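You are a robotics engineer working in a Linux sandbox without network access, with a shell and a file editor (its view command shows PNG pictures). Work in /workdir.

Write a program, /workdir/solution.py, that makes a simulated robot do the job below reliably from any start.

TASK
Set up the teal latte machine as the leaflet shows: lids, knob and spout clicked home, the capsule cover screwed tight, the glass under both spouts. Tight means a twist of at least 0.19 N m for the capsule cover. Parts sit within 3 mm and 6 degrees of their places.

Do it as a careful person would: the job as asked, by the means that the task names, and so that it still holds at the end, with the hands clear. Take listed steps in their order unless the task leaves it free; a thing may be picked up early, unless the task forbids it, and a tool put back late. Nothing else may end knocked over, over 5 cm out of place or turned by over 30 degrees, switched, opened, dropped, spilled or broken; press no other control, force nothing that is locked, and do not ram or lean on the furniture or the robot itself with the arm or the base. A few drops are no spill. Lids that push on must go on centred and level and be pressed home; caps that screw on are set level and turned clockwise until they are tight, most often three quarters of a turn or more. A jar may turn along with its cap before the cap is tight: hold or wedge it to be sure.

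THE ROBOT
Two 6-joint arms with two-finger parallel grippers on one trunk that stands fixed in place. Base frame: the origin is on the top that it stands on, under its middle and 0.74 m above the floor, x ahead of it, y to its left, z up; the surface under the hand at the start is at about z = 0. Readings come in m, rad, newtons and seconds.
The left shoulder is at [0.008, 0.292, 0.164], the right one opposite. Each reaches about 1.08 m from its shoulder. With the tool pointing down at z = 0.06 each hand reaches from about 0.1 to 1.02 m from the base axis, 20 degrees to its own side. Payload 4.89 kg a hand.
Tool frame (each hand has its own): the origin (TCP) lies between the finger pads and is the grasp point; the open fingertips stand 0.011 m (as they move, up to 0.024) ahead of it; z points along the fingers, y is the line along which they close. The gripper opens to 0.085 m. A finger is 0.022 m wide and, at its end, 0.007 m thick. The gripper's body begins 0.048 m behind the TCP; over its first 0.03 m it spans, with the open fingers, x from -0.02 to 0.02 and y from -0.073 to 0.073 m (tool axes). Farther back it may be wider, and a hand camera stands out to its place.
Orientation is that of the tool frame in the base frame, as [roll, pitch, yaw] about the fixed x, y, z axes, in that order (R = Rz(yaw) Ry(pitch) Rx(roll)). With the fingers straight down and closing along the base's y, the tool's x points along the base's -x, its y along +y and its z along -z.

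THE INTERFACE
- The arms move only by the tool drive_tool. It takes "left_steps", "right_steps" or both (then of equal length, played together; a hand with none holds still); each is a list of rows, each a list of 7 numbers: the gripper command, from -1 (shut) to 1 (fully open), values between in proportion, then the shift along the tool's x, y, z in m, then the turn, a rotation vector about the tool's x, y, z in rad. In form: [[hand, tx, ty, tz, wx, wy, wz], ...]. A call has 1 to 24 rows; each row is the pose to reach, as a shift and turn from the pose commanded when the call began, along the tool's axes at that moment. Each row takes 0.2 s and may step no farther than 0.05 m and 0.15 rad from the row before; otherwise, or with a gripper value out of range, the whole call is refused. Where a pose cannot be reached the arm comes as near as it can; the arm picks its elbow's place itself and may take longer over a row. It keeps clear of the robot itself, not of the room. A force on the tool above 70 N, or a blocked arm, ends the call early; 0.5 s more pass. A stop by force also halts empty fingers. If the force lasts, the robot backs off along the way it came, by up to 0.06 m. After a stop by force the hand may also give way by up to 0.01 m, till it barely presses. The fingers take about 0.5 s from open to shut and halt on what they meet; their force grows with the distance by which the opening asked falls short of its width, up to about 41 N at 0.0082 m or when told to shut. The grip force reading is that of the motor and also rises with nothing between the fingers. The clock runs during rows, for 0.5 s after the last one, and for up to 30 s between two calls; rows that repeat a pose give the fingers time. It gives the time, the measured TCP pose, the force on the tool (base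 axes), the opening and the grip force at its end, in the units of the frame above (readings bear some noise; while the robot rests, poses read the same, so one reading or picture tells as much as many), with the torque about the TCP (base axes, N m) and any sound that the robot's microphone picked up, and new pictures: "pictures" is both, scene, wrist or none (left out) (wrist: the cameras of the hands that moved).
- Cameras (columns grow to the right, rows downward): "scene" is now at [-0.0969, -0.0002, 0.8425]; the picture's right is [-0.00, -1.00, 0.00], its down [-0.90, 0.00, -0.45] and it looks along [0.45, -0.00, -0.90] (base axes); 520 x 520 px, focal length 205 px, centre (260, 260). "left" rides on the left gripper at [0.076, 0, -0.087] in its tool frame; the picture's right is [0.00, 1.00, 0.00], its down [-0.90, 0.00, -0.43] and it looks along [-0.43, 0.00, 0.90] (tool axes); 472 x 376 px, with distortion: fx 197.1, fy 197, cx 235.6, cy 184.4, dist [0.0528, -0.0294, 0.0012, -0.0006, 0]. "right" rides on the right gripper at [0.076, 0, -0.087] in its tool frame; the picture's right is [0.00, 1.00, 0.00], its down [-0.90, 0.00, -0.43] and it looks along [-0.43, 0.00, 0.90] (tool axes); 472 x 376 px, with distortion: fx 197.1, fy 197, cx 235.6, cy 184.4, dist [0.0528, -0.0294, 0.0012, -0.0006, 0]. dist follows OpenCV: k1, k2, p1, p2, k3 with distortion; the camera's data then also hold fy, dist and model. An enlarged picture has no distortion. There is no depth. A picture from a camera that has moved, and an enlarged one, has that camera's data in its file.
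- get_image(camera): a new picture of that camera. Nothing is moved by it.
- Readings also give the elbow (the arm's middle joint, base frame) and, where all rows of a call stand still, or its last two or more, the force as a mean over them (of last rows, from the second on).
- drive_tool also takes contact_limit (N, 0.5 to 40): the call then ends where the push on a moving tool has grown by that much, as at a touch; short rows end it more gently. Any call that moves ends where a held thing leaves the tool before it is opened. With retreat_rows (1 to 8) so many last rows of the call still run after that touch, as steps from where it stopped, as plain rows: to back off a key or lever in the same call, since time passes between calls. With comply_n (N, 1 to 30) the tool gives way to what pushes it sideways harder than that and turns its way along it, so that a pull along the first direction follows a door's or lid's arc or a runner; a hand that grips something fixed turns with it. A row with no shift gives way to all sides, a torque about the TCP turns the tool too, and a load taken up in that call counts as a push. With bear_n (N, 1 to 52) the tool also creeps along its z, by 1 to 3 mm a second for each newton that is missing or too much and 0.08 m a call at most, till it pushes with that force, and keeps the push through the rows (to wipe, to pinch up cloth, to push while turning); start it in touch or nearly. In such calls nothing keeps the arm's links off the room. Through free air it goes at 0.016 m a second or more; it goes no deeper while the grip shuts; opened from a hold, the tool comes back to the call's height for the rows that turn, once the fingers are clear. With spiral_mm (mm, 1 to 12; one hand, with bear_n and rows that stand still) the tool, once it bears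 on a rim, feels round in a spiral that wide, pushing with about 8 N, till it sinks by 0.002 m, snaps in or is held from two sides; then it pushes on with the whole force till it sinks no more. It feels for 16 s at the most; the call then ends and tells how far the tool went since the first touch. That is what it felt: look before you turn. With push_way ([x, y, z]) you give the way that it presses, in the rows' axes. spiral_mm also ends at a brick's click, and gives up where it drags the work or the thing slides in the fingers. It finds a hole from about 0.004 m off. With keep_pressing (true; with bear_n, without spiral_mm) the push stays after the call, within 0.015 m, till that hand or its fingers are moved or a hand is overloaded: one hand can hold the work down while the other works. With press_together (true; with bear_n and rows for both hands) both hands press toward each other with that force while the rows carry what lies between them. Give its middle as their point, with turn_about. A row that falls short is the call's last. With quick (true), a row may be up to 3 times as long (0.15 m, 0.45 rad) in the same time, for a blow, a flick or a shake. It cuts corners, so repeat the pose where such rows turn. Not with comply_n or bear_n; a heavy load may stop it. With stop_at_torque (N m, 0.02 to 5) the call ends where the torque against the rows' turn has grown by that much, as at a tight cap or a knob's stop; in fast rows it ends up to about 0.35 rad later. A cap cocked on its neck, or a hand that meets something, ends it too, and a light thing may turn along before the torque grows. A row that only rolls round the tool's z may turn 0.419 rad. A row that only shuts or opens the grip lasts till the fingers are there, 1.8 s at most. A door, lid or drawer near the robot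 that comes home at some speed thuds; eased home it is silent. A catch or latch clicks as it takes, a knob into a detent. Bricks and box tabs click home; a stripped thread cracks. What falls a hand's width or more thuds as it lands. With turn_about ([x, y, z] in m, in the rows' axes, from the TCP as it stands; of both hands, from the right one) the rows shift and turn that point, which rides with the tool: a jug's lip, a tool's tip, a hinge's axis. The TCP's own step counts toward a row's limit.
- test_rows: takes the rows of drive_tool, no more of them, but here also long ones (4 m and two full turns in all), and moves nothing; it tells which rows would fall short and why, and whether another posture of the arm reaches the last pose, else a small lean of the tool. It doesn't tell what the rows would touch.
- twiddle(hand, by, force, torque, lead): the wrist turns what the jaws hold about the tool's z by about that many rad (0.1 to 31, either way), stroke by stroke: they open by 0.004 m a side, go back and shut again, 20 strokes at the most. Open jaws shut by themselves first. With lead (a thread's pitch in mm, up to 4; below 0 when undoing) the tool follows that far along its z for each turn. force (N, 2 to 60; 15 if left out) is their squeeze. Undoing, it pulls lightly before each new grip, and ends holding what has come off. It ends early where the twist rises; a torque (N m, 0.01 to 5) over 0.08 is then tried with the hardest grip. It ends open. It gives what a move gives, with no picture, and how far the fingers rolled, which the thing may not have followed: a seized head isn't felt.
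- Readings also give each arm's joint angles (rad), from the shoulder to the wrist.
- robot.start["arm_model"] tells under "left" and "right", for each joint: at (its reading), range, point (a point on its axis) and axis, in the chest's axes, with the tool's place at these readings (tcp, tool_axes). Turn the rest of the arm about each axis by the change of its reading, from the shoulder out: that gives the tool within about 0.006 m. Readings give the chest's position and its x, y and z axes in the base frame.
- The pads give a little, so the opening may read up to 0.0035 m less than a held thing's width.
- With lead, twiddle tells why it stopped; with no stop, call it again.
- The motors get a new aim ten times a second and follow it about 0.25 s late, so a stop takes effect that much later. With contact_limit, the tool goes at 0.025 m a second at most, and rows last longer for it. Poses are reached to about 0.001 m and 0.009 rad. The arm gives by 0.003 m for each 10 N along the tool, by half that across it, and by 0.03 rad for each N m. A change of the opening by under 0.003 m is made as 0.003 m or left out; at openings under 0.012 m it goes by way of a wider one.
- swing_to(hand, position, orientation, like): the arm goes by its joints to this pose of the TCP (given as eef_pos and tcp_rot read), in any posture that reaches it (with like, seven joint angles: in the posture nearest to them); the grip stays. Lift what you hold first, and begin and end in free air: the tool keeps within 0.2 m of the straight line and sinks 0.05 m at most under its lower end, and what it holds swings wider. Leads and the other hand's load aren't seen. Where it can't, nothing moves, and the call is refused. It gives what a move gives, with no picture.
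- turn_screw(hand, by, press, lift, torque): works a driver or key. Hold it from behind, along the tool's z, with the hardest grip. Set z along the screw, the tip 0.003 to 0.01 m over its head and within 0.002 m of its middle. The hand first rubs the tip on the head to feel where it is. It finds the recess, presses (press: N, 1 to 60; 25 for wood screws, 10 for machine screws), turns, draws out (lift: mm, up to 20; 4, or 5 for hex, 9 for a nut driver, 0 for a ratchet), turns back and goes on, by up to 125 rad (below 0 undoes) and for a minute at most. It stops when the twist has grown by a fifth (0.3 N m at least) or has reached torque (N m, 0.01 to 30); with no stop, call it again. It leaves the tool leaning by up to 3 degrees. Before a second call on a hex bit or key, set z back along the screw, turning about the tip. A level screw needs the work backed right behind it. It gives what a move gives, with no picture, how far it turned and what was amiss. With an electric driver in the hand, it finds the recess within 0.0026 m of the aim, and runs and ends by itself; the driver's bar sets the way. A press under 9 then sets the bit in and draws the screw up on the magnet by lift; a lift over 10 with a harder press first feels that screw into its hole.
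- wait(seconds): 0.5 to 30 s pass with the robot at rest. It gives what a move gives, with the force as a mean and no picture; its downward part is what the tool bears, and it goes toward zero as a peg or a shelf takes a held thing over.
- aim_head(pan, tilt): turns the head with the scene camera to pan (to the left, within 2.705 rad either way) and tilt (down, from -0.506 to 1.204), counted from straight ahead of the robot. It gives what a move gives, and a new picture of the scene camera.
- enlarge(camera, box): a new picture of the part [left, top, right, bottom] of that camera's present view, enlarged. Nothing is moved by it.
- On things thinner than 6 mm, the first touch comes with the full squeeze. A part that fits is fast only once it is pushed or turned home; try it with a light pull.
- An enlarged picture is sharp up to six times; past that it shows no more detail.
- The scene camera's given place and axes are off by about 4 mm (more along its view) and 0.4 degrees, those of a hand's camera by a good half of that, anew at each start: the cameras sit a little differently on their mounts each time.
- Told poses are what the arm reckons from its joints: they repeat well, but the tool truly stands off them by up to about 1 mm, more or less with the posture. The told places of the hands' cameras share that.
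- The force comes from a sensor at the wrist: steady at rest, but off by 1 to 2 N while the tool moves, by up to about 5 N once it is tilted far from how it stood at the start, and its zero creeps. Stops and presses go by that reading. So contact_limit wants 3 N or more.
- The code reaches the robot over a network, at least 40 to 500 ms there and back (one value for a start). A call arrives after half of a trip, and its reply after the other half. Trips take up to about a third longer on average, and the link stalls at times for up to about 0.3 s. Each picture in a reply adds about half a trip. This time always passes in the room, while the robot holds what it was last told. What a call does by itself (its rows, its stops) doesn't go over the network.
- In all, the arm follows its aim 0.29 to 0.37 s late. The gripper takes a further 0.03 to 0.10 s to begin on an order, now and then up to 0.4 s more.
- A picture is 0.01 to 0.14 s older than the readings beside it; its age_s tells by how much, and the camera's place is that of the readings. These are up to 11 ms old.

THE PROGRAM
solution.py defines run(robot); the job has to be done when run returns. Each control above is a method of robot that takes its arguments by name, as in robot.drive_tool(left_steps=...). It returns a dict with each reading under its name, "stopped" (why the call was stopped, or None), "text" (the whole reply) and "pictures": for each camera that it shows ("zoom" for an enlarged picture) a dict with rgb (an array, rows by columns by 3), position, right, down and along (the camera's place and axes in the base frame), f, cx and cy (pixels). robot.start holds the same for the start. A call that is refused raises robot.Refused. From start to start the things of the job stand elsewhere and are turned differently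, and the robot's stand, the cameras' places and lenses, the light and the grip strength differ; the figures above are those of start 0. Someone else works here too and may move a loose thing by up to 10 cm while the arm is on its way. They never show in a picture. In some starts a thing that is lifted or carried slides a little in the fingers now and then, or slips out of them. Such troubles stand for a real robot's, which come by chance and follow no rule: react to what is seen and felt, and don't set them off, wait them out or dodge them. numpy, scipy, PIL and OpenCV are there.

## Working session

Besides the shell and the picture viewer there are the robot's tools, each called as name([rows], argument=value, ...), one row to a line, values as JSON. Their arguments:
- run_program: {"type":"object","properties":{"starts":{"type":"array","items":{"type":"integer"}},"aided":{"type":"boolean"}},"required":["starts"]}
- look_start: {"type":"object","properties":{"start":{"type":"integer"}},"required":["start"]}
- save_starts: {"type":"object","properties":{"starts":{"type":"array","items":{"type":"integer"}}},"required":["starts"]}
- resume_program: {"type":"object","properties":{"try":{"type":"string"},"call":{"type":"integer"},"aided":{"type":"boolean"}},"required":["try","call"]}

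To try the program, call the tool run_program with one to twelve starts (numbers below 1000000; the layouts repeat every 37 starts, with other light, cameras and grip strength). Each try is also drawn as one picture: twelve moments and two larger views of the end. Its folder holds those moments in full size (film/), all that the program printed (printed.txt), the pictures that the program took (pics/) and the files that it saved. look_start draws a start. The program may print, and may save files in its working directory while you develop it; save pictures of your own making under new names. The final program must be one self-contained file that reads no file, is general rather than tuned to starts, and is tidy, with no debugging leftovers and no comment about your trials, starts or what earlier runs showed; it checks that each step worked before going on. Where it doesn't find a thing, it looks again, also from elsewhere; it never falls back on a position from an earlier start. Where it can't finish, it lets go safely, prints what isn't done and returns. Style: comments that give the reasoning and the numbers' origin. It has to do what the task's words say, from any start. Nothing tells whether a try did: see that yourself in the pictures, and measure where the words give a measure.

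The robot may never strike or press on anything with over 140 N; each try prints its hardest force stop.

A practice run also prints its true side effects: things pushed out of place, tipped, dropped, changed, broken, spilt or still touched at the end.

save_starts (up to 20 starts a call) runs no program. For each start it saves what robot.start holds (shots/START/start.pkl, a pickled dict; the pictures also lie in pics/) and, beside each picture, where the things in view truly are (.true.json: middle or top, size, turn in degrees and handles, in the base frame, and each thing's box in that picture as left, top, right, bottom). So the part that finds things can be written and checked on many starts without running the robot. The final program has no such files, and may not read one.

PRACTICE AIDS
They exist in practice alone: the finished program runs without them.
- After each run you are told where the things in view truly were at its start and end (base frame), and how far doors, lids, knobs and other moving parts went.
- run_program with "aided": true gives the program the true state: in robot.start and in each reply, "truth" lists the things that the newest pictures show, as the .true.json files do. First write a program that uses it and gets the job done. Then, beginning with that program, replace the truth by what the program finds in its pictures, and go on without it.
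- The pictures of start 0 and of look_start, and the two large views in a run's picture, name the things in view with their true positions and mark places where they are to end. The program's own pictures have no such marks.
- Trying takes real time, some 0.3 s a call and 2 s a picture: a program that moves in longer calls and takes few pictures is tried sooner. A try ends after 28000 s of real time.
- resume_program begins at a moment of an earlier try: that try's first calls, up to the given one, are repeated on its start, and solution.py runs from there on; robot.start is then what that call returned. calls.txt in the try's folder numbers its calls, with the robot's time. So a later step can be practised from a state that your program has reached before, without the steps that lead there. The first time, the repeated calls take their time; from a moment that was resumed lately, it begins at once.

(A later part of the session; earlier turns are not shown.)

View /workdir/pics/m.png

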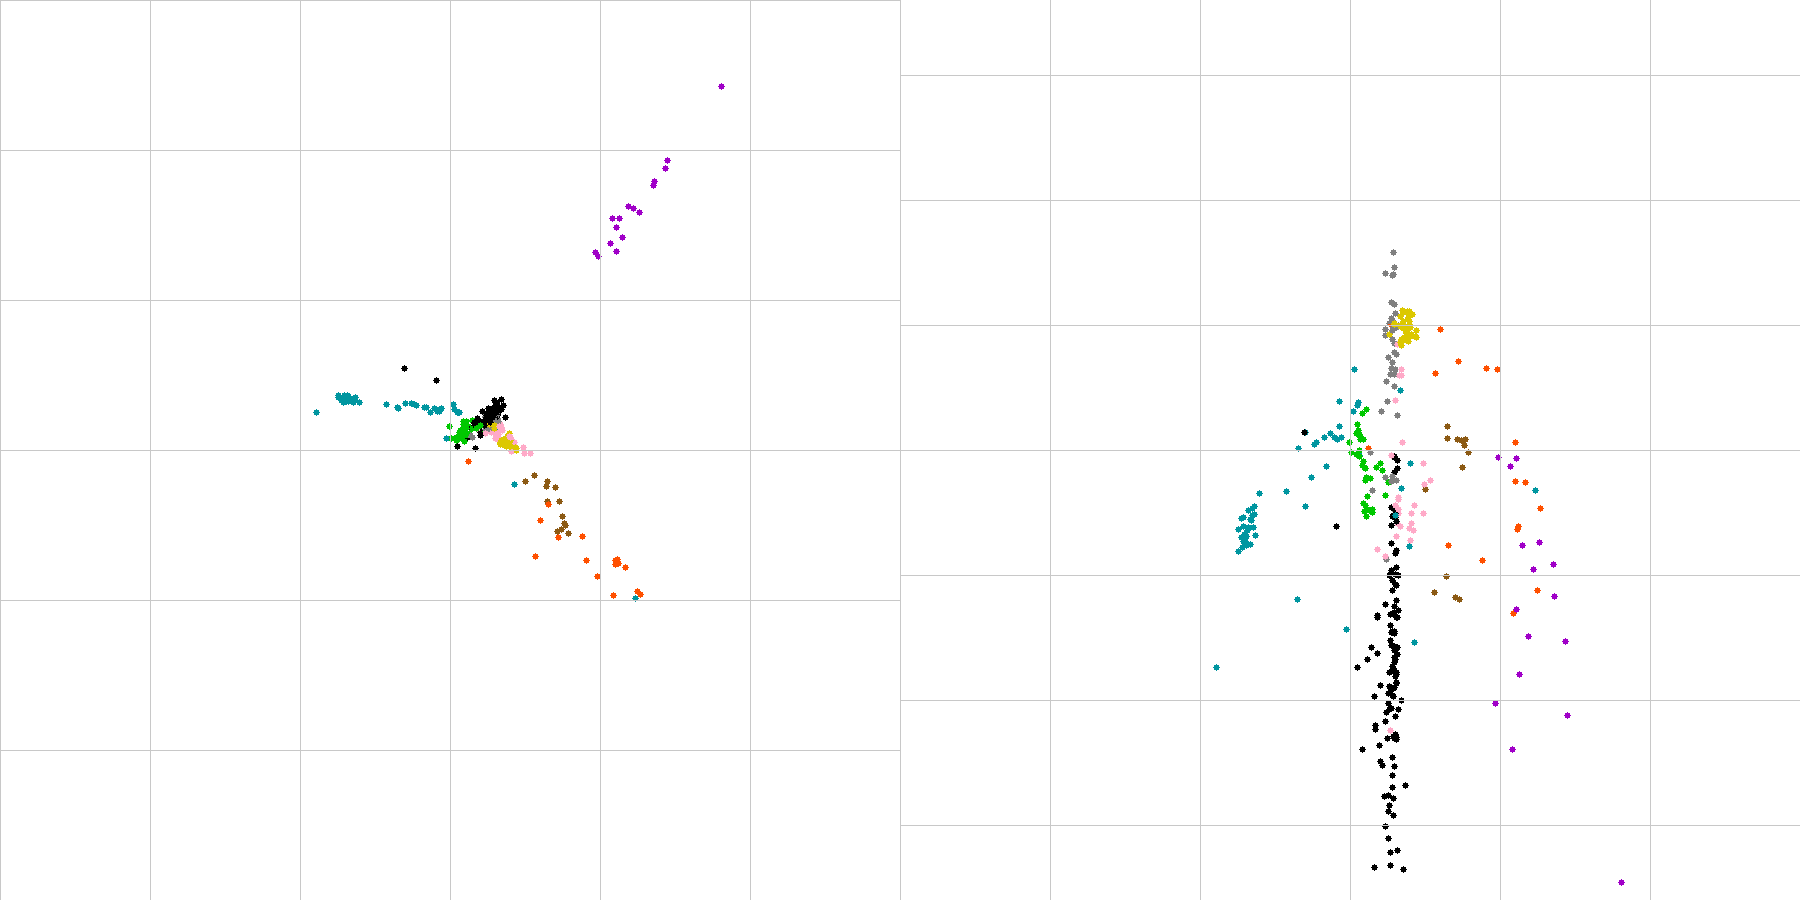

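```bash
cd /workdir && ls -la . src dev tools runs && wc -l src/*.py dev/*.py tools/*.py
```

```text
.:
total 100
drwxr-xr-x  9 agent agent  4096 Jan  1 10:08 .
drwxr-xr-x 22 root  root   4096 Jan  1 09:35 ..
drwxr-xr-x  2 agent agent  4096 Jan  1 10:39 dev
drwxr-xr-x  2 agent agent  4096 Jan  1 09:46 pics
drwxr-xr-x  8 agent agent  4096 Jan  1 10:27 runs
drwxr-xr-x 14 agent agent  4096 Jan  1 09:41 shots
-rw-r--r--  1 agent agent 58657 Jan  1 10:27 solution.py
drwxr-xr-x  2 agent agent  4096 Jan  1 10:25 src
drwxr-xr-x  3 agent agent  4096 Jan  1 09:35 start0
drwxr-xr-x  2 agent agent  4096 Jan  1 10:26 tools

dev:
total 92
drwxr-xr-x 2 agent agent 4096 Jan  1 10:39 .
drwxr-xr-x 9 agent agent 4096 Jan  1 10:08 ..
-rw-r--r-- 1 agent agent  749 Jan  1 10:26 aided.py
-rw-r--r-- 1 agent agent 1233 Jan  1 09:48 e1.py
-rw-r--r-- 1 agent agent 3240 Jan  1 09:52 e2.py
-rw-r--r-- 1 agent agent 2483 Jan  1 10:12 e3.py
-rw-r--r-- 1 agent agent 2868 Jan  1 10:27 log.py
-rw-r--r-- 1 agent agent 2911 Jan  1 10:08 m1.py
-rw-r--r-- 1 agent agent 2567 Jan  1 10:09 m2.py
-rw-r--r-- 1 agent agent 4090 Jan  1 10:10 m3.py
-rw-r--r-- 1 agent agent 1043 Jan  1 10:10 m4.py
-rw-r--r-- 1 agent agent 2190 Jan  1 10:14 m5.py
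-rw-r--r-- 1 agent agent 1461 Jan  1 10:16 m6.py
-rw-r--r-- 1 agent agent  858 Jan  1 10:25 names.py
-rw-r--r-- 1 agent agent 2125 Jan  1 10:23 t1.py
-rw-r--r-- 1 agent agent  955 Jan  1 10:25 t2.py
-rw-r--r-- 1 agent agent  778 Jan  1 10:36 t3.py
-rw-r--r-- 1 agent agent  836 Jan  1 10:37 t4.py
-rw-r--r-- 1 agent agent 1765 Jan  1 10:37 t5.py
-rw-r--r-- 1 agent agent  436 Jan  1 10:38 t6.py
-rw-r--r-- 1 agent agent  528 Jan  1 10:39 t7.py
-rw-r--r-- 1 agent agent 2033 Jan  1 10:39 t8.py
-rw-r--r-- 1 agent agent 3222 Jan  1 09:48 xlib.py

runs:
total 32
drwxr-xr-x 8 agent agent 4096 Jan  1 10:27 .
drwxr-xr-x 9 agent agent 4096 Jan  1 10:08 ..
drwxr-xr-x 4 agent agent 4096 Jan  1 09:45 002_start5
drwxr-xr-x 4 agent agent 4096 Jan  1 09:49 003_start5
drwxr-xr-x 4 agent agent 4096 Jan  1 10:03 004_start5
drwxr-xr-x 4 agent agent 4096 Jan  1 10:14 005_start6
drwxr-xr-x 5 agent agent 4096 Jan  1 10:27 006_start9
drwxr-xr-x 5 agent agent 4096 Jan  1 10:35 007_start9

src:
total 72
drwxr-xr-x 2 agent agent  4096 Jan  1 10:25 .
drwxr-xr-x 9 agent agent  4096 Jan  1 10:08 ..
-rw-r--r-- 1 agent agent  1732 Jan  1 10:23 a_geom.py
-rw-r--r-- 1 agent agent  6636 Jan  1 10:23 b_shape.py
-rw-r--r-- 1 agent agent 10628 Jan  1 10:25 c_kit.py
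-rw-r--r-- 1 agent agent  7413 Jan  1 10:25 d_view.py
-rw-r--r-- 1 agent agent  9576 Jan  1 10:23 f_arm.py
-rw-r--r-- 1 agent agent  7212 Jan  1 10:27 g_cell.py
-rw-r--r-- 1 agent agent 10985 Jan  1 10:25 h_job.py

tools:
total 36
drwxr-xr-x 2 agent agent 4096 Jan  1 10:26 .
drwxr-xr-x 9 agent agent 4096 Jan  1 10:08 ..
-rw-r--r-- 1 agent agent  321 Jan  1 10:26 build.py
-rw-r--r-- 1 agent agent 1738 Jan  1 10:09 dims.py
-rw-r--r-- 1 agent agent 1654 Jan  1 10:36 dv.py
-rw-r--r-- 1 agent agent  257 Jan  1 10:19 layouts.py
-rw-r--r-- 1 agent agent  776 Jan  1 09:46 mont.py
-rw-r--r-- 1 agent agent  476 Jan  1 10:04 showlog.py
-rw-r--r-- 1 agent agent 2204 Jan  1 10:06 tri.py
   84 src/a_geom.py
  139 src/b_shape.py
  193 src/c_kit.py
  144 src/d_view.py
  179 src/f_arm.py
  154 src/g_cell.py
  223 src/h_job.py
   16 dev/aided.py
   24 dev/e1.py
   59 dev/e2.py
   36 dev/e3.py
   43 dev/log.py
   63 dev/m1.py
   39 dev/m2.py
   28 dev/m3.py
   14 dev/m4.py
   23 dev/m5.py
   20 dev/m6.py
   14 dev/names.py
   29 dev/t1.py
   16 dev/t2.py
   10 dev/t3.py
   13 dev/t4.py
   24 dev/t5.py
    6 dev/t6.py
    9 dev/t7.py
   21 dev/t8.py
   60 dev/xlib.py
    5 tools/build.py
   30 tools/dims.py
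   33 tools/dv.py
    7 tools/layouts.py
   16 tools/mont.py
   10 tools/showlog.py
   28 tools/tri.py
 1812 total
```

```bash
cd /workdir && cat src/a_geom.py src/b_shape.py src/c_kit.py
```

```text
import functools
import itertools
import math
from collections import namedtuple

import cv2
import numpy as np
from scipy.spatial.transform import Rotation

MM = 1e-3
DEG = math.pi / 180
UP = np.array([0., 0., 1.])


# ------------------------------------------------------------------ poses
# A pose is a 4 x 4 matrix; lengths are in m, angles in rad.

def shift(x=0., y=0., z=0.):
    T = np.eye(4)
    T[:3, 3] = x, y, z
    return T


def turn(x=0., y=0., z=0.):
    """The pose that turns by this rotation vector."""
    T = np.eye(4)
    T[:3, :3] = cv2.Rodrigues(np.array([x, y, z], float))[0]
    return T


def nudge(v):
    """Shift v[:3] and rotation vector v[3:] as one pose."""
    return shift(*v[:3]) @ turn(*v[3:6])


def standing(x, y, yaw, z=0.):
    return shift(x, y, z) @ turn(z=yaw)


def inv(T):
    U = np.eye(4)
    U[:3, :3] = T[:3, :3].T
    U[:3, 3] = -T[:3, :3].T @ T[:3, 3]
    return U


def apply(T, points):
    return np.asarray(points, float) @ T[:3, :3].T + T[:3, 3]


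def raised(T, height):
    return shift(z=height) @ T


def between(A, B, share):
    """The pose this far along the straight way from A to B."""
    step = inv(A) @ B
    return A @ shift(*step[:3, 3] * share) @ turn(*rotvec(step) * share)


def rotvec(T):
    return Rotation.from_matrix(T[:3, :3]).as_rotvec()


def yaw_of(T):
    return math.atan2(T[1, 0], T[0, 0])


def lean_of(T):
    """Angle between a pose's z and the vertical."""
    return math.acos(min(1., max(-1., T[2, 2])))


def wrap(angle, period=2 * math.pi):
    return (angle + period / 2) % period - period / 2


def norm(v):
    return float(np.linalg.norm(v))


def unit(v):
    return v / np.maximum(np.linalg.norm(v, axis=-1, keepdims=True), 1e-12)


# ----------------------------------------------------------------- shapes

def rounded(a, b, r, facets):
    """Corners, anticlockwise, of a rectangle of half sizes a, b with corner radius r."""
    r = max(r, 1e-4)
    steps = np.linspace(0, 1, facets + 1) if facets else np.array([.5])
    out = []
    for quarter, (sx, sy) in enumerate(((1, 1), (-1, 1), (-1, -1), (1, -1))):
        t = (quarter + steps) * math.pi / 2
        out.append(np.c_[sx * (a - r) + r * np.cos(t), sy * (b - r) + r * np.sin(t)])
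    return np.vstack(out)


class Shape:
    """The edges of a thing as a camera sees them, the convex solids that hide edges, and the
    rounded blocks that the arms keep clear of.

    Sizes are given in mm. Each edge sample has a point, a tangent and the normals of
    the two faces that meet there. A crease shows if either face is turned to the
    camera; any other edge only where it is the outline. 'tone' tells, where it is
    known, whether the left of the tangent (seen from above) is the lighter side.
    """
    SPACING = 2.5

    def __init__(self, clear=False):
        self.clear = clear
        self.samples = np.zeros((0, 15))
        self.solids, self.blocks = [], []

    def _edges(self, starts, ends, normals_a, normals_b, crease, at, tone=0):
        rows = []
        for p, q, a, b, sharp in zip(starts, ends, normals_a, normals_b, crease):
            length = norm(q - p)
            if length < .2:
                continue
            count = max(1, round(length / self.SPACING))
            turned = at[:3, :3] @ np.c_[(q - p) / length, a, b]
            for k in range(count):
                point = apply(at, (p + (q - p) * (k + .5) / count) * MM)
                rows.append([*point, *turned.T.ravel(), sharp, tone, min(1., length / self.SPACING)])
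        if rows:
            self.samples = np.vstack([self.samples, rows])

    def body(self, a, b, r, levels, at=(0, 0), frame=None, edges='creases', hides=True):
        """A convex body: a rounded rectangle, drawn in by an inset at each level (z, inset).

        edges is 'creases', 'outline' (for a body whose corners are rounded off) or None.
        """
        at = (np.eye(4) if frame is None else frame) @ shift(at[0] * MM, at[1] * MM)
        low, high = levels[0][0], levels[-1][0]
        self.blocks.append((at @ shift(z=(low + high) / 2 * MM), np.array([a, b, (high - low) / 2, r]) * MM))
        facets = 10 if r == a == b else 3 if r else 0
        rings = [np.c_[rounded(a - d, b - d, r - d, facets), np.full(4 * facets + 4, z)]
                 for z, d in levels]
        if r == a == b:
            rings = [np.delete(ring, np.s_[facets::facets + 1], 0) for ring in rings]
        side = unit(np.roll(rings[0], -1, 0) - rings[0])
        up = np.tile(UP, (len(side), 1))
        faces = [-up] + [unit(np.cross(side, hi - lo)) for lo, hi in zip(rings, rings[1:])] + [up]
        planes = np.vstack([np.c_[n, -(n * ring).sum(1) * MM] for n, ring in zip(faces[1:-1], rings)]
                           + [[0, 0, -1, low * MM], [0, 0, 1, -high * MM]])
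        if hides and not self.clear:
            middle, size = self.blocks[-1]
            self.solids.append((planes @ inv(at), middle[:3, 3], norm(size[:3])))
        if not edges:
            return self
        limit = math.cos(50 * DEG) if edges == 'creases' else -1
        for ring, below, above in zip(rings, faces, faces[1:]):
            self._edges(ring, np.roll(ring, -1, 0), below, above, (below * above).sum(1) < limit, at)
        for lo, hi, face in zip(rings, rings[1:], faces[1:]):
            before = np.roll(face, 1, 0)
            self._edges(lo, hi, before, face, (before * face).sum(1) < limit, at)
        return self

    def box(self, a, b, z0, z1, at=(0, 0), **more):
        return self.body(a, b, 0, [(z0, 0), (z1, 0)], at, **more)

    def drum(self, r, levels, at=(0, 0), **more):
        return self.body(r, r, r, levels, at, **more)

    def mark(self, a, b, r, z, at=(0, 0), tone=0):
        """A closed line on a face that looks up; tone +1 if it is lighter inside, -1 if darker."""
        ring = rounded(a, b, r, 10 if r == a == b else 3 if r else 0)
        return self.line(np.vstack([ring, ring[:1]]) + at, z, tone)

    def ring(self, r, z, at=(0, 0), tone=0):
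        return self.mark(r, r, r, z, at, tone)

    def line(self, corners, z, tone=0):
        points = np.c_[corners, np.full(len(corners), z)].astype(float)
        up = np.tile(UP, (len(points) - 1, 1))
        self._edges(points[:-1], points[1:], up, up, np.ones(len(up)), np.eye(4), tone)
        return self

    def shown(self, eye):
        """Which samples show from this point of the shape's own frame."""
        s = self.samples
        sight = eye - s[:, :3]
        a, b = (s[:, 6:9] * sight).sum(1) > 0, (s[:, 9:12] * sight).sum(1) > 0
        mask = np.where(s[:, 12] > 0, a | b | self.clear, a != b)
        mask[mask] = ~self.hides(s[mask, :3], eye, -.3 * MM)
        return mask

    def hides(self, points, eye, grow):
        """Which points lie behind the solids, when these are grown by so much."""
        hidden = np.zeros(len(points), bool)
        rays = unit(points - eye)
        for planes, middle, radius in self.solids:
            offset = middle - eye
            near = ~hidden & (offset @ offset - (rays @ offset) ** 2 < (radius + 2 * MM) ** 2)
            if not near.any():
                continue
            start = points[near] @ planes[:, :3].T + (planes[:, 3] - grow)
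            end = planes[:, :3] @ eye + planes[:, 3] - grow
            with np.errstate(divide='ignore', invalid='ignore'):
                t = start / (start - end)
            enter = np.where(start > 0, np.where(end < 0, t, 2.), 0.).max(1)
            leave = np.where((end > 0) & (start <= 0), t, 1.).min(1)
            hidden[near] = enter < leave
        return hidden

    def rod(self, r, start, end, **more):
        """A round rod between two points."""
        way = np.subtract(end, start, dtype=float)
        axis = unit(np.cross(UP, way)) * math.acos(way[2] / norm(way))
        frame = shift(*np.multiply(start, MM)) @ turn(*axis)
        return self.drum(r, [(0, 0), (norm(way), 0)], frame=frame, **more)

    def hull(self):
        """At most 80 points, spread evenly over the edges."""
        points = self.samples[:, :3]
        chosen, gaps = [], np.full(len(points), np.inf)
        while len(chosen) < 80 and gaps.max() > 3 * MM:
            chosen.append(points[gaps.argmax()])
            gaps = np.minimum(gaps, np.linalg.norm(points - chosen[-1], axis=1))
        return np.array(chosen)



# ------------------------------------------------------------- the gripper
# Sizes in mm and tool axes, measured in pictures that one hand took of the other.

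def fingertip(width):
    """How far the fingertips stand ahead of the TCP: they swing on links of 57 mm."""
    return .0245 - .0572 + math.sqrt(.0572 ** 2 - (width / 2 - .005) ** 2)


def finger_joints(width):
    """Half the opening, the fingertip's z, and the (y, z) of the joints of a finger's links."""
    half, tip = width / 2 / MM, fingertip(width) / MM
    knuckle = np.array([57, -64]) + np.array([7, -25]) * width / .085
    return half, tip, np.array([(13, -80), (half + 8, tip - 43), (half + 26, tip - 51), knuckle, (35, -90)])


@functools.lru_cache
def hand_shape(width):
    """What the hand hides from its own camera."""
    half, tip, joints = finger_joints(width)
    shape = Shape().body(18, 34, 12, [(-100, 0), (-50, 4)], edges=None)
    for side in (-1, 1):
        shape.box(10.5, 3.3, tip - 38, tip - 1, (0, side * (half + 4)), edges=None)
        shape.box(8, 3, tip - 40, tip - 6, (0, side * (half + 10)), edges=None)
        for (a, b), depth in zip(zip(joints, joints[1:]), (18, 13, 13, 13)):
            y, z = b - a
            frame = shift(0, side * a[0] * MM, a[1] * MM) @ turn(x=math.atan2(-side * y, z))
            shape.box(depth, 6, -3, math.hypot(y, z) + 3, frame=frame, edges=None)
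    return shape


@functools.lru_cache
def hand_balls(width):
    """Balls (x, y, z, radius in m) that fill the hand: those of the fingers, and the rest."""
    half, tip, joints = finger_joints(width)
    fingers = [(x, half + 3.5, tip - z, 3.5) for x in (-7.5, 0, 7.5) for z in (3.5, 11, 21, 33)]
    fingers += [(x, half + 8, tip - z, 5) for x in (-3, 3) for z in (11, 21, 33)]
    body = [(x, *(a + (b - a) * share), 8) for (a, b), depth in zip(zip(joints, joints[1:]), (12, 7, 7, 7))
            for x in (-depth, depth) for share in (.5, 1)]
    body += [(0, 9, -64, 17), (0, 25, -84, 19)]
    fingers, body = (np.vstack([side, np.multiply(side, (1, -1, 1, 1))]) for side in (fingers, body))
    body = np.vstack([body, [(0, 0, -z, 40) for z in (115, 140, 170, 200)],
                      [(-42, 0, -95, 18), (-42, 0, -112, 18), (82, 0, -99, 21), (54, 0, -108, 12)]])
    return fingers * MM, body * MM


Grip = namedtuple('Grip', 'tool width cost')


def tool_at(point, yaw, tilt, width):
    """The tool with its fingertips' middle at this point.

    With yaw and tilt 0 the fingers point down and close along y, with the camera towards -x;
    a tilt leans the hand towards its camera's side.
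    """
    return shift(*point) @ turn(z=yaw) @ turn(y=math.pi - tilt) @ shift(z=-fingertip(width))


def grips(width, low, yaws=(0,), tilts=(0, 15, -15, 30, -30), ahead=(0,), best_tilt=0):
    """Ways to hold a part where it is this wide, with no fingertip lower than 'low' (mm).

    Yaws and tilts are in degrees; 'ahead' moves the fingertips along the pads' width.
    """
    out = []
    for yaw, tilt, step in itertools.product(yaws, tilts, ahead):
        # The lower corner of a tilted pad, which is 22 mm wide, sets the height.
        point = apply(turn(z=yaw * DEG), [step * MM, 0, (low + 11 * abs(math.sin(tilt * DEG))) * MM])
        out.append(Grip(tool_at(point, yaw * DEG, tilt * DEG, width * MM), width * MM, abs(tilt - best_tilt) / 15))
    return out


# ----------------------------------------------------- the machine's parts
# All sizes (mm) were measured in the hand cameras' pictures. A thing's frame stands under
# its middle; the machine's x runs to its right and its y to its back.

class Thing:
    """period: the turn after which it looks the same (0: round). colours: what it looks like."""

    def __init__(self, name, shape, period=2 * math.pi, colours=()):
        self.name, self.shape, self.period, self.colours = name, shape, period, colours
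        self.height = shape.samples[:, 2].max(initial=0)


class Part(Thing):
    """A thing that has a seat on a host.

    depth: how far (mm) it sinks between first entering the seat and being home.
    """

    def __init__(self, name, shape, period, colours, grips, host, seat, depth, clicks=False, round_=False):
        super().__init__(name, shape, period, colours)
        self.grips, self.host, self.clicks = grips, host, clicks
        self.seat, self.depth = shift(*np.multiply(seat, MM)), depth * MM
        # The turns that make no difference to a grip or to the seat.
        self.turns = [turn(z=a) for a in np.arange(0, 6.28, 15 * DEG if round_ or not period else period)]


def machine_shape():
    shape = Shape()
    for half, middle in ((58.5, -84.5), (55.5, 87.5)):
        shape.box(half, 85, 3, 28, (middle, 0), hides=False)
    shape.box(29, 47, 3, 28, (3, 38), edges=None, hides=False).line([(-26, -9), (32, -9)], 28)
    shape.mark(38.7, 28.2, 0, 28, (95, -45)).mark(43.7, 28.2, 0, 28, (-91, 20)).ring(8, 13, (-91, 20), 1)
    shape.body(41.5, 41.5, 5, [(28, 0), (172, 0), (174, .8), (175, 2.5)], (3, 38), edges='outline')
    shape.body(34, 21, 3, [(138, 0), (172, 0), (173.5, .6), (174.5, 2)], (3, -23.5), edges='outline')
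    shape.drum(7, [(127, 3), (138, 0)], (3, -35), edges=None)
    shape.drum(22.5, [(175, 0), (183, 0)], (3, 25.2), edges=None, hides=False)
    shape.ring(22.5, 183, (3, 25.2), 1).ring(20.5, 183, (3, 25.2), -1)
    for i, j in itertools.product(range(-2, 3), repeat=2):
        shape.mark(1.3, 1.3, 0, 175, (3 + 4.7 * i, 25.2 + 4.7 * j), -1)
    return shape


def grid_shape():
    shape = Shape().box(28, 37, 6, 14).box(24.5, 33.5, 0, 6, edges=None)
    for slot in range(6):
        shape.mark(19.3, 2, 0, 14, (0, (slot - 2.5) * 9.5))
    return shape


def vessel_shape(half, height):
    """A clear box with walls of 2.5 mm, whose rim is lighter than its surroundings."""
    shape = Shape(clear=True).body(half, 27, 4, [(0, 0), (height, 0)], edges='outline')
    return shape.mark(half, 27, 4, height, tone=1).mark(half - 2.5, 24.5, 2, height, tone=-1)


def frothing_lid_shape():
    shape = Shape().box(38, 27.5, 6, 30).box(34.3, 23.6, 0, 6, edges=None)
    for hole in ((-26, -13), (14, 4)):
        shape.ring(8.3, 30, hole, -1).ring(6, 30, hole, 1).ring(4.8, 30, hole, -1)
    return shape


MACHINE = Thing('machine', machine_shape(), colours=('teal', 'copper'))
TRAY = Part('drip tray',
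            Shape().body(28, 37, 4, [(0, 1.2), (1.2, 0), (23, 0), (24, 1)], edges='outline').mark(25.3, 34.1, 2, 24),
            math.pi, ('dark',), grips(56, 10, (90,), (12, 20, 28), (-32,), 12)
            + grips(56, 10, (90,), (0,), (32, -32), 24), MACHINE, (3, -47, 4), 24)
GRID = Part('drip grid', grid_shape(), math.pi, ('dark', 'pale'),
            grips(56, 7, (90,), (12, 18, 26, 34), (-24, -16, -8), 18), TRAY, (0, 0, 18), 6)
TANK = Part('water tank', vessel_shape(42.5, 140), math.pi, ('clear',),
            grips(54, 112), MACHINE, (-91, 20, 13), 15)
TANK_LID = Part('tank lid',
                Shape().body(43, 27.5, 2, [(6, 1), (7, 0), (11, 0), (12, 1)], edges='outline')
                .body(21.5, 6, 2.5, [(12, 0), (24.5, 0), (26, 1.5)], edges='outline')
                .box(39.3, 23.7, 0, 6, edges=None),
                math.pi, ('dark',), grips(12, 13.5), TANK, (0, 0, 134), 6, clicks=True)
CAPSULE = Part('capsule',
               Shape().drum(18.5, [(0, 0), (1, 0)], edges='outline')
               .drum(14.7, [(1, 0), (23.5, 2.7), (26, 4.4)], edges='outline').ring(10.3, 26),
               0, ('purple',), grips(26.5, 11), MACHINE, (3, 25.2, 175), 8)
COVER = Part('capsule cover',
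             Shape().drum(27.5, [(0, 0), (32, 0), (34, 2.1)], edges='outline').ring(25.4, 34)
             .body(21.2, 5, 2, [(34, 0), (45, 0), (46, 1)], edges='outline'),
             math.pi, ('dark',), grips(55, 14, tilts=(0, 20, -20)), MACHINE, (3, 25.2, 175), 8, round_=True)
CONTAINER = Part('milk container', vessel_shape(37.5, 95), math.pi, ('clear',),
                 grips(54, 67), MACHINE, (95, -45, 13), 15)
FROTHING_LID = Part('frothing lid', frothing_lid_shape(), 2 * math.pi, ('pale',),
                    grips(55, 10, (0, 180)), CONTAINER, (0, 0, 89), 6, clicks=True)
TUBE = Part('suction tube',
            Shape().drum(4, [(0, 0), (111, 0)], edges='outline').drum(8, [(111, 0), (125, 0)]).ring(2, 125, tone=-1),
            0, ('pale',), grips(16, 113), FROTHING_LID, (14, 4, -81), 111)
KNOB = Part('froth knob', Shape().drum(14, [(0, 0), (20, 0), (22, 2)], edges='outline').ring(12, 22),
            0, ('copper',), grips(28, 6), TUBE, (0, 0, 111), 14, clicks=True)
SPOUT = Part('milk spout',
             Shape().drum(4.3, [(0, 0), (12, 0)], edges='outline')
             .drum(8, [(12, 0), (28.5, 0), (30, 1.5)], edges='outline').ring(6.5, 30)
             .rod(4, (0, 0, 20.5), (-45, 0, 17), edges='outline').rod(4, (-45, 0, 17), (-52.5, 0, 4), edges='outline'),
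             2 * math.pi, ('dark',), grips(16, 14.5, (0, 180), (0, 15, -15)), FROTHING_LID, (-26, -13, 18), 12, clicks=True)
GLASS = Part('glass',
             Shape(clear=True).drum(27.5, [(0, 5.2), (76, 0)], edges='outline')
             .ring(27.5, 76, tone=1).ring(24.4, 76, tone=-1),
             0, ('clear',), grips(52.5, 45, (0,), (-75, -60, -45, 45, 60, 0), best_tilt=-60), GRID, (0, 0, 14), 0)
# The leaflet's order.
PARTS = [TRAY, GRID, TANK, TANK_LID, CAPSULE, COVER, CONTAINER, FROTHING_LID, TUBE, KNOB, SPOUT, GLASS]

# The tube and the spout are stuck in a wooden block, at these places.
BLOCK = Thing('drying block', Shape().box(40, 20, 0, 36, (22.5, 0)).box(22.5, 20, 0, 26, (-40, 0)), colours=('wood',))
IN_BLOCK = {TUBE: shift(.0465, 0, .006), SPOUT: shift(-.0023, 0, .024)}

# The leaflet (A3) leans back by 28 degrees on a riser. Its stand also tells where the
# bench's walls are, and from where on the bench belongs to the neighbouring job.
LEAFLET = Thing('leaflet', Shape().box(210, 1, 0, 301, frame=shift(0, -.0925, .1) @ turn(x=-28.3 * DEG))
                .box(220, 103, 0, 100, (0, -3), edges=None), colours=('pale',))
ROOM = Thing('room', Shape().box(100, 900, 0, 1500, (-710, 0), edges=None).box(1500, 100, 0, 1500, (0, 195), edges=None)
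             .box(300, 60, 0, 75, (740, -200), edges=None).box(300, 120, 0, 380, (880, 0), edges=None)
             .box(200, 400, 0, 200, (990, -300), edges=None))

# In the base frame: the bench's top, and the mast of the scene camera.
BENCH = Thing('bench', Shape().box(2000, 2000, -100, 0, edges=None))
MAST = Thing('mast', Shape().drum(58, [(0, 0), (42, 0)], edges=None).box(98, 31, 0, 118, (-15, 0), edges=None)
             .rod(30, (-8, 0, 100), (-100, 0, 500), edges=None).rod(45, (-100, 0, 500), (-130, 0, 900), edges=None))
```

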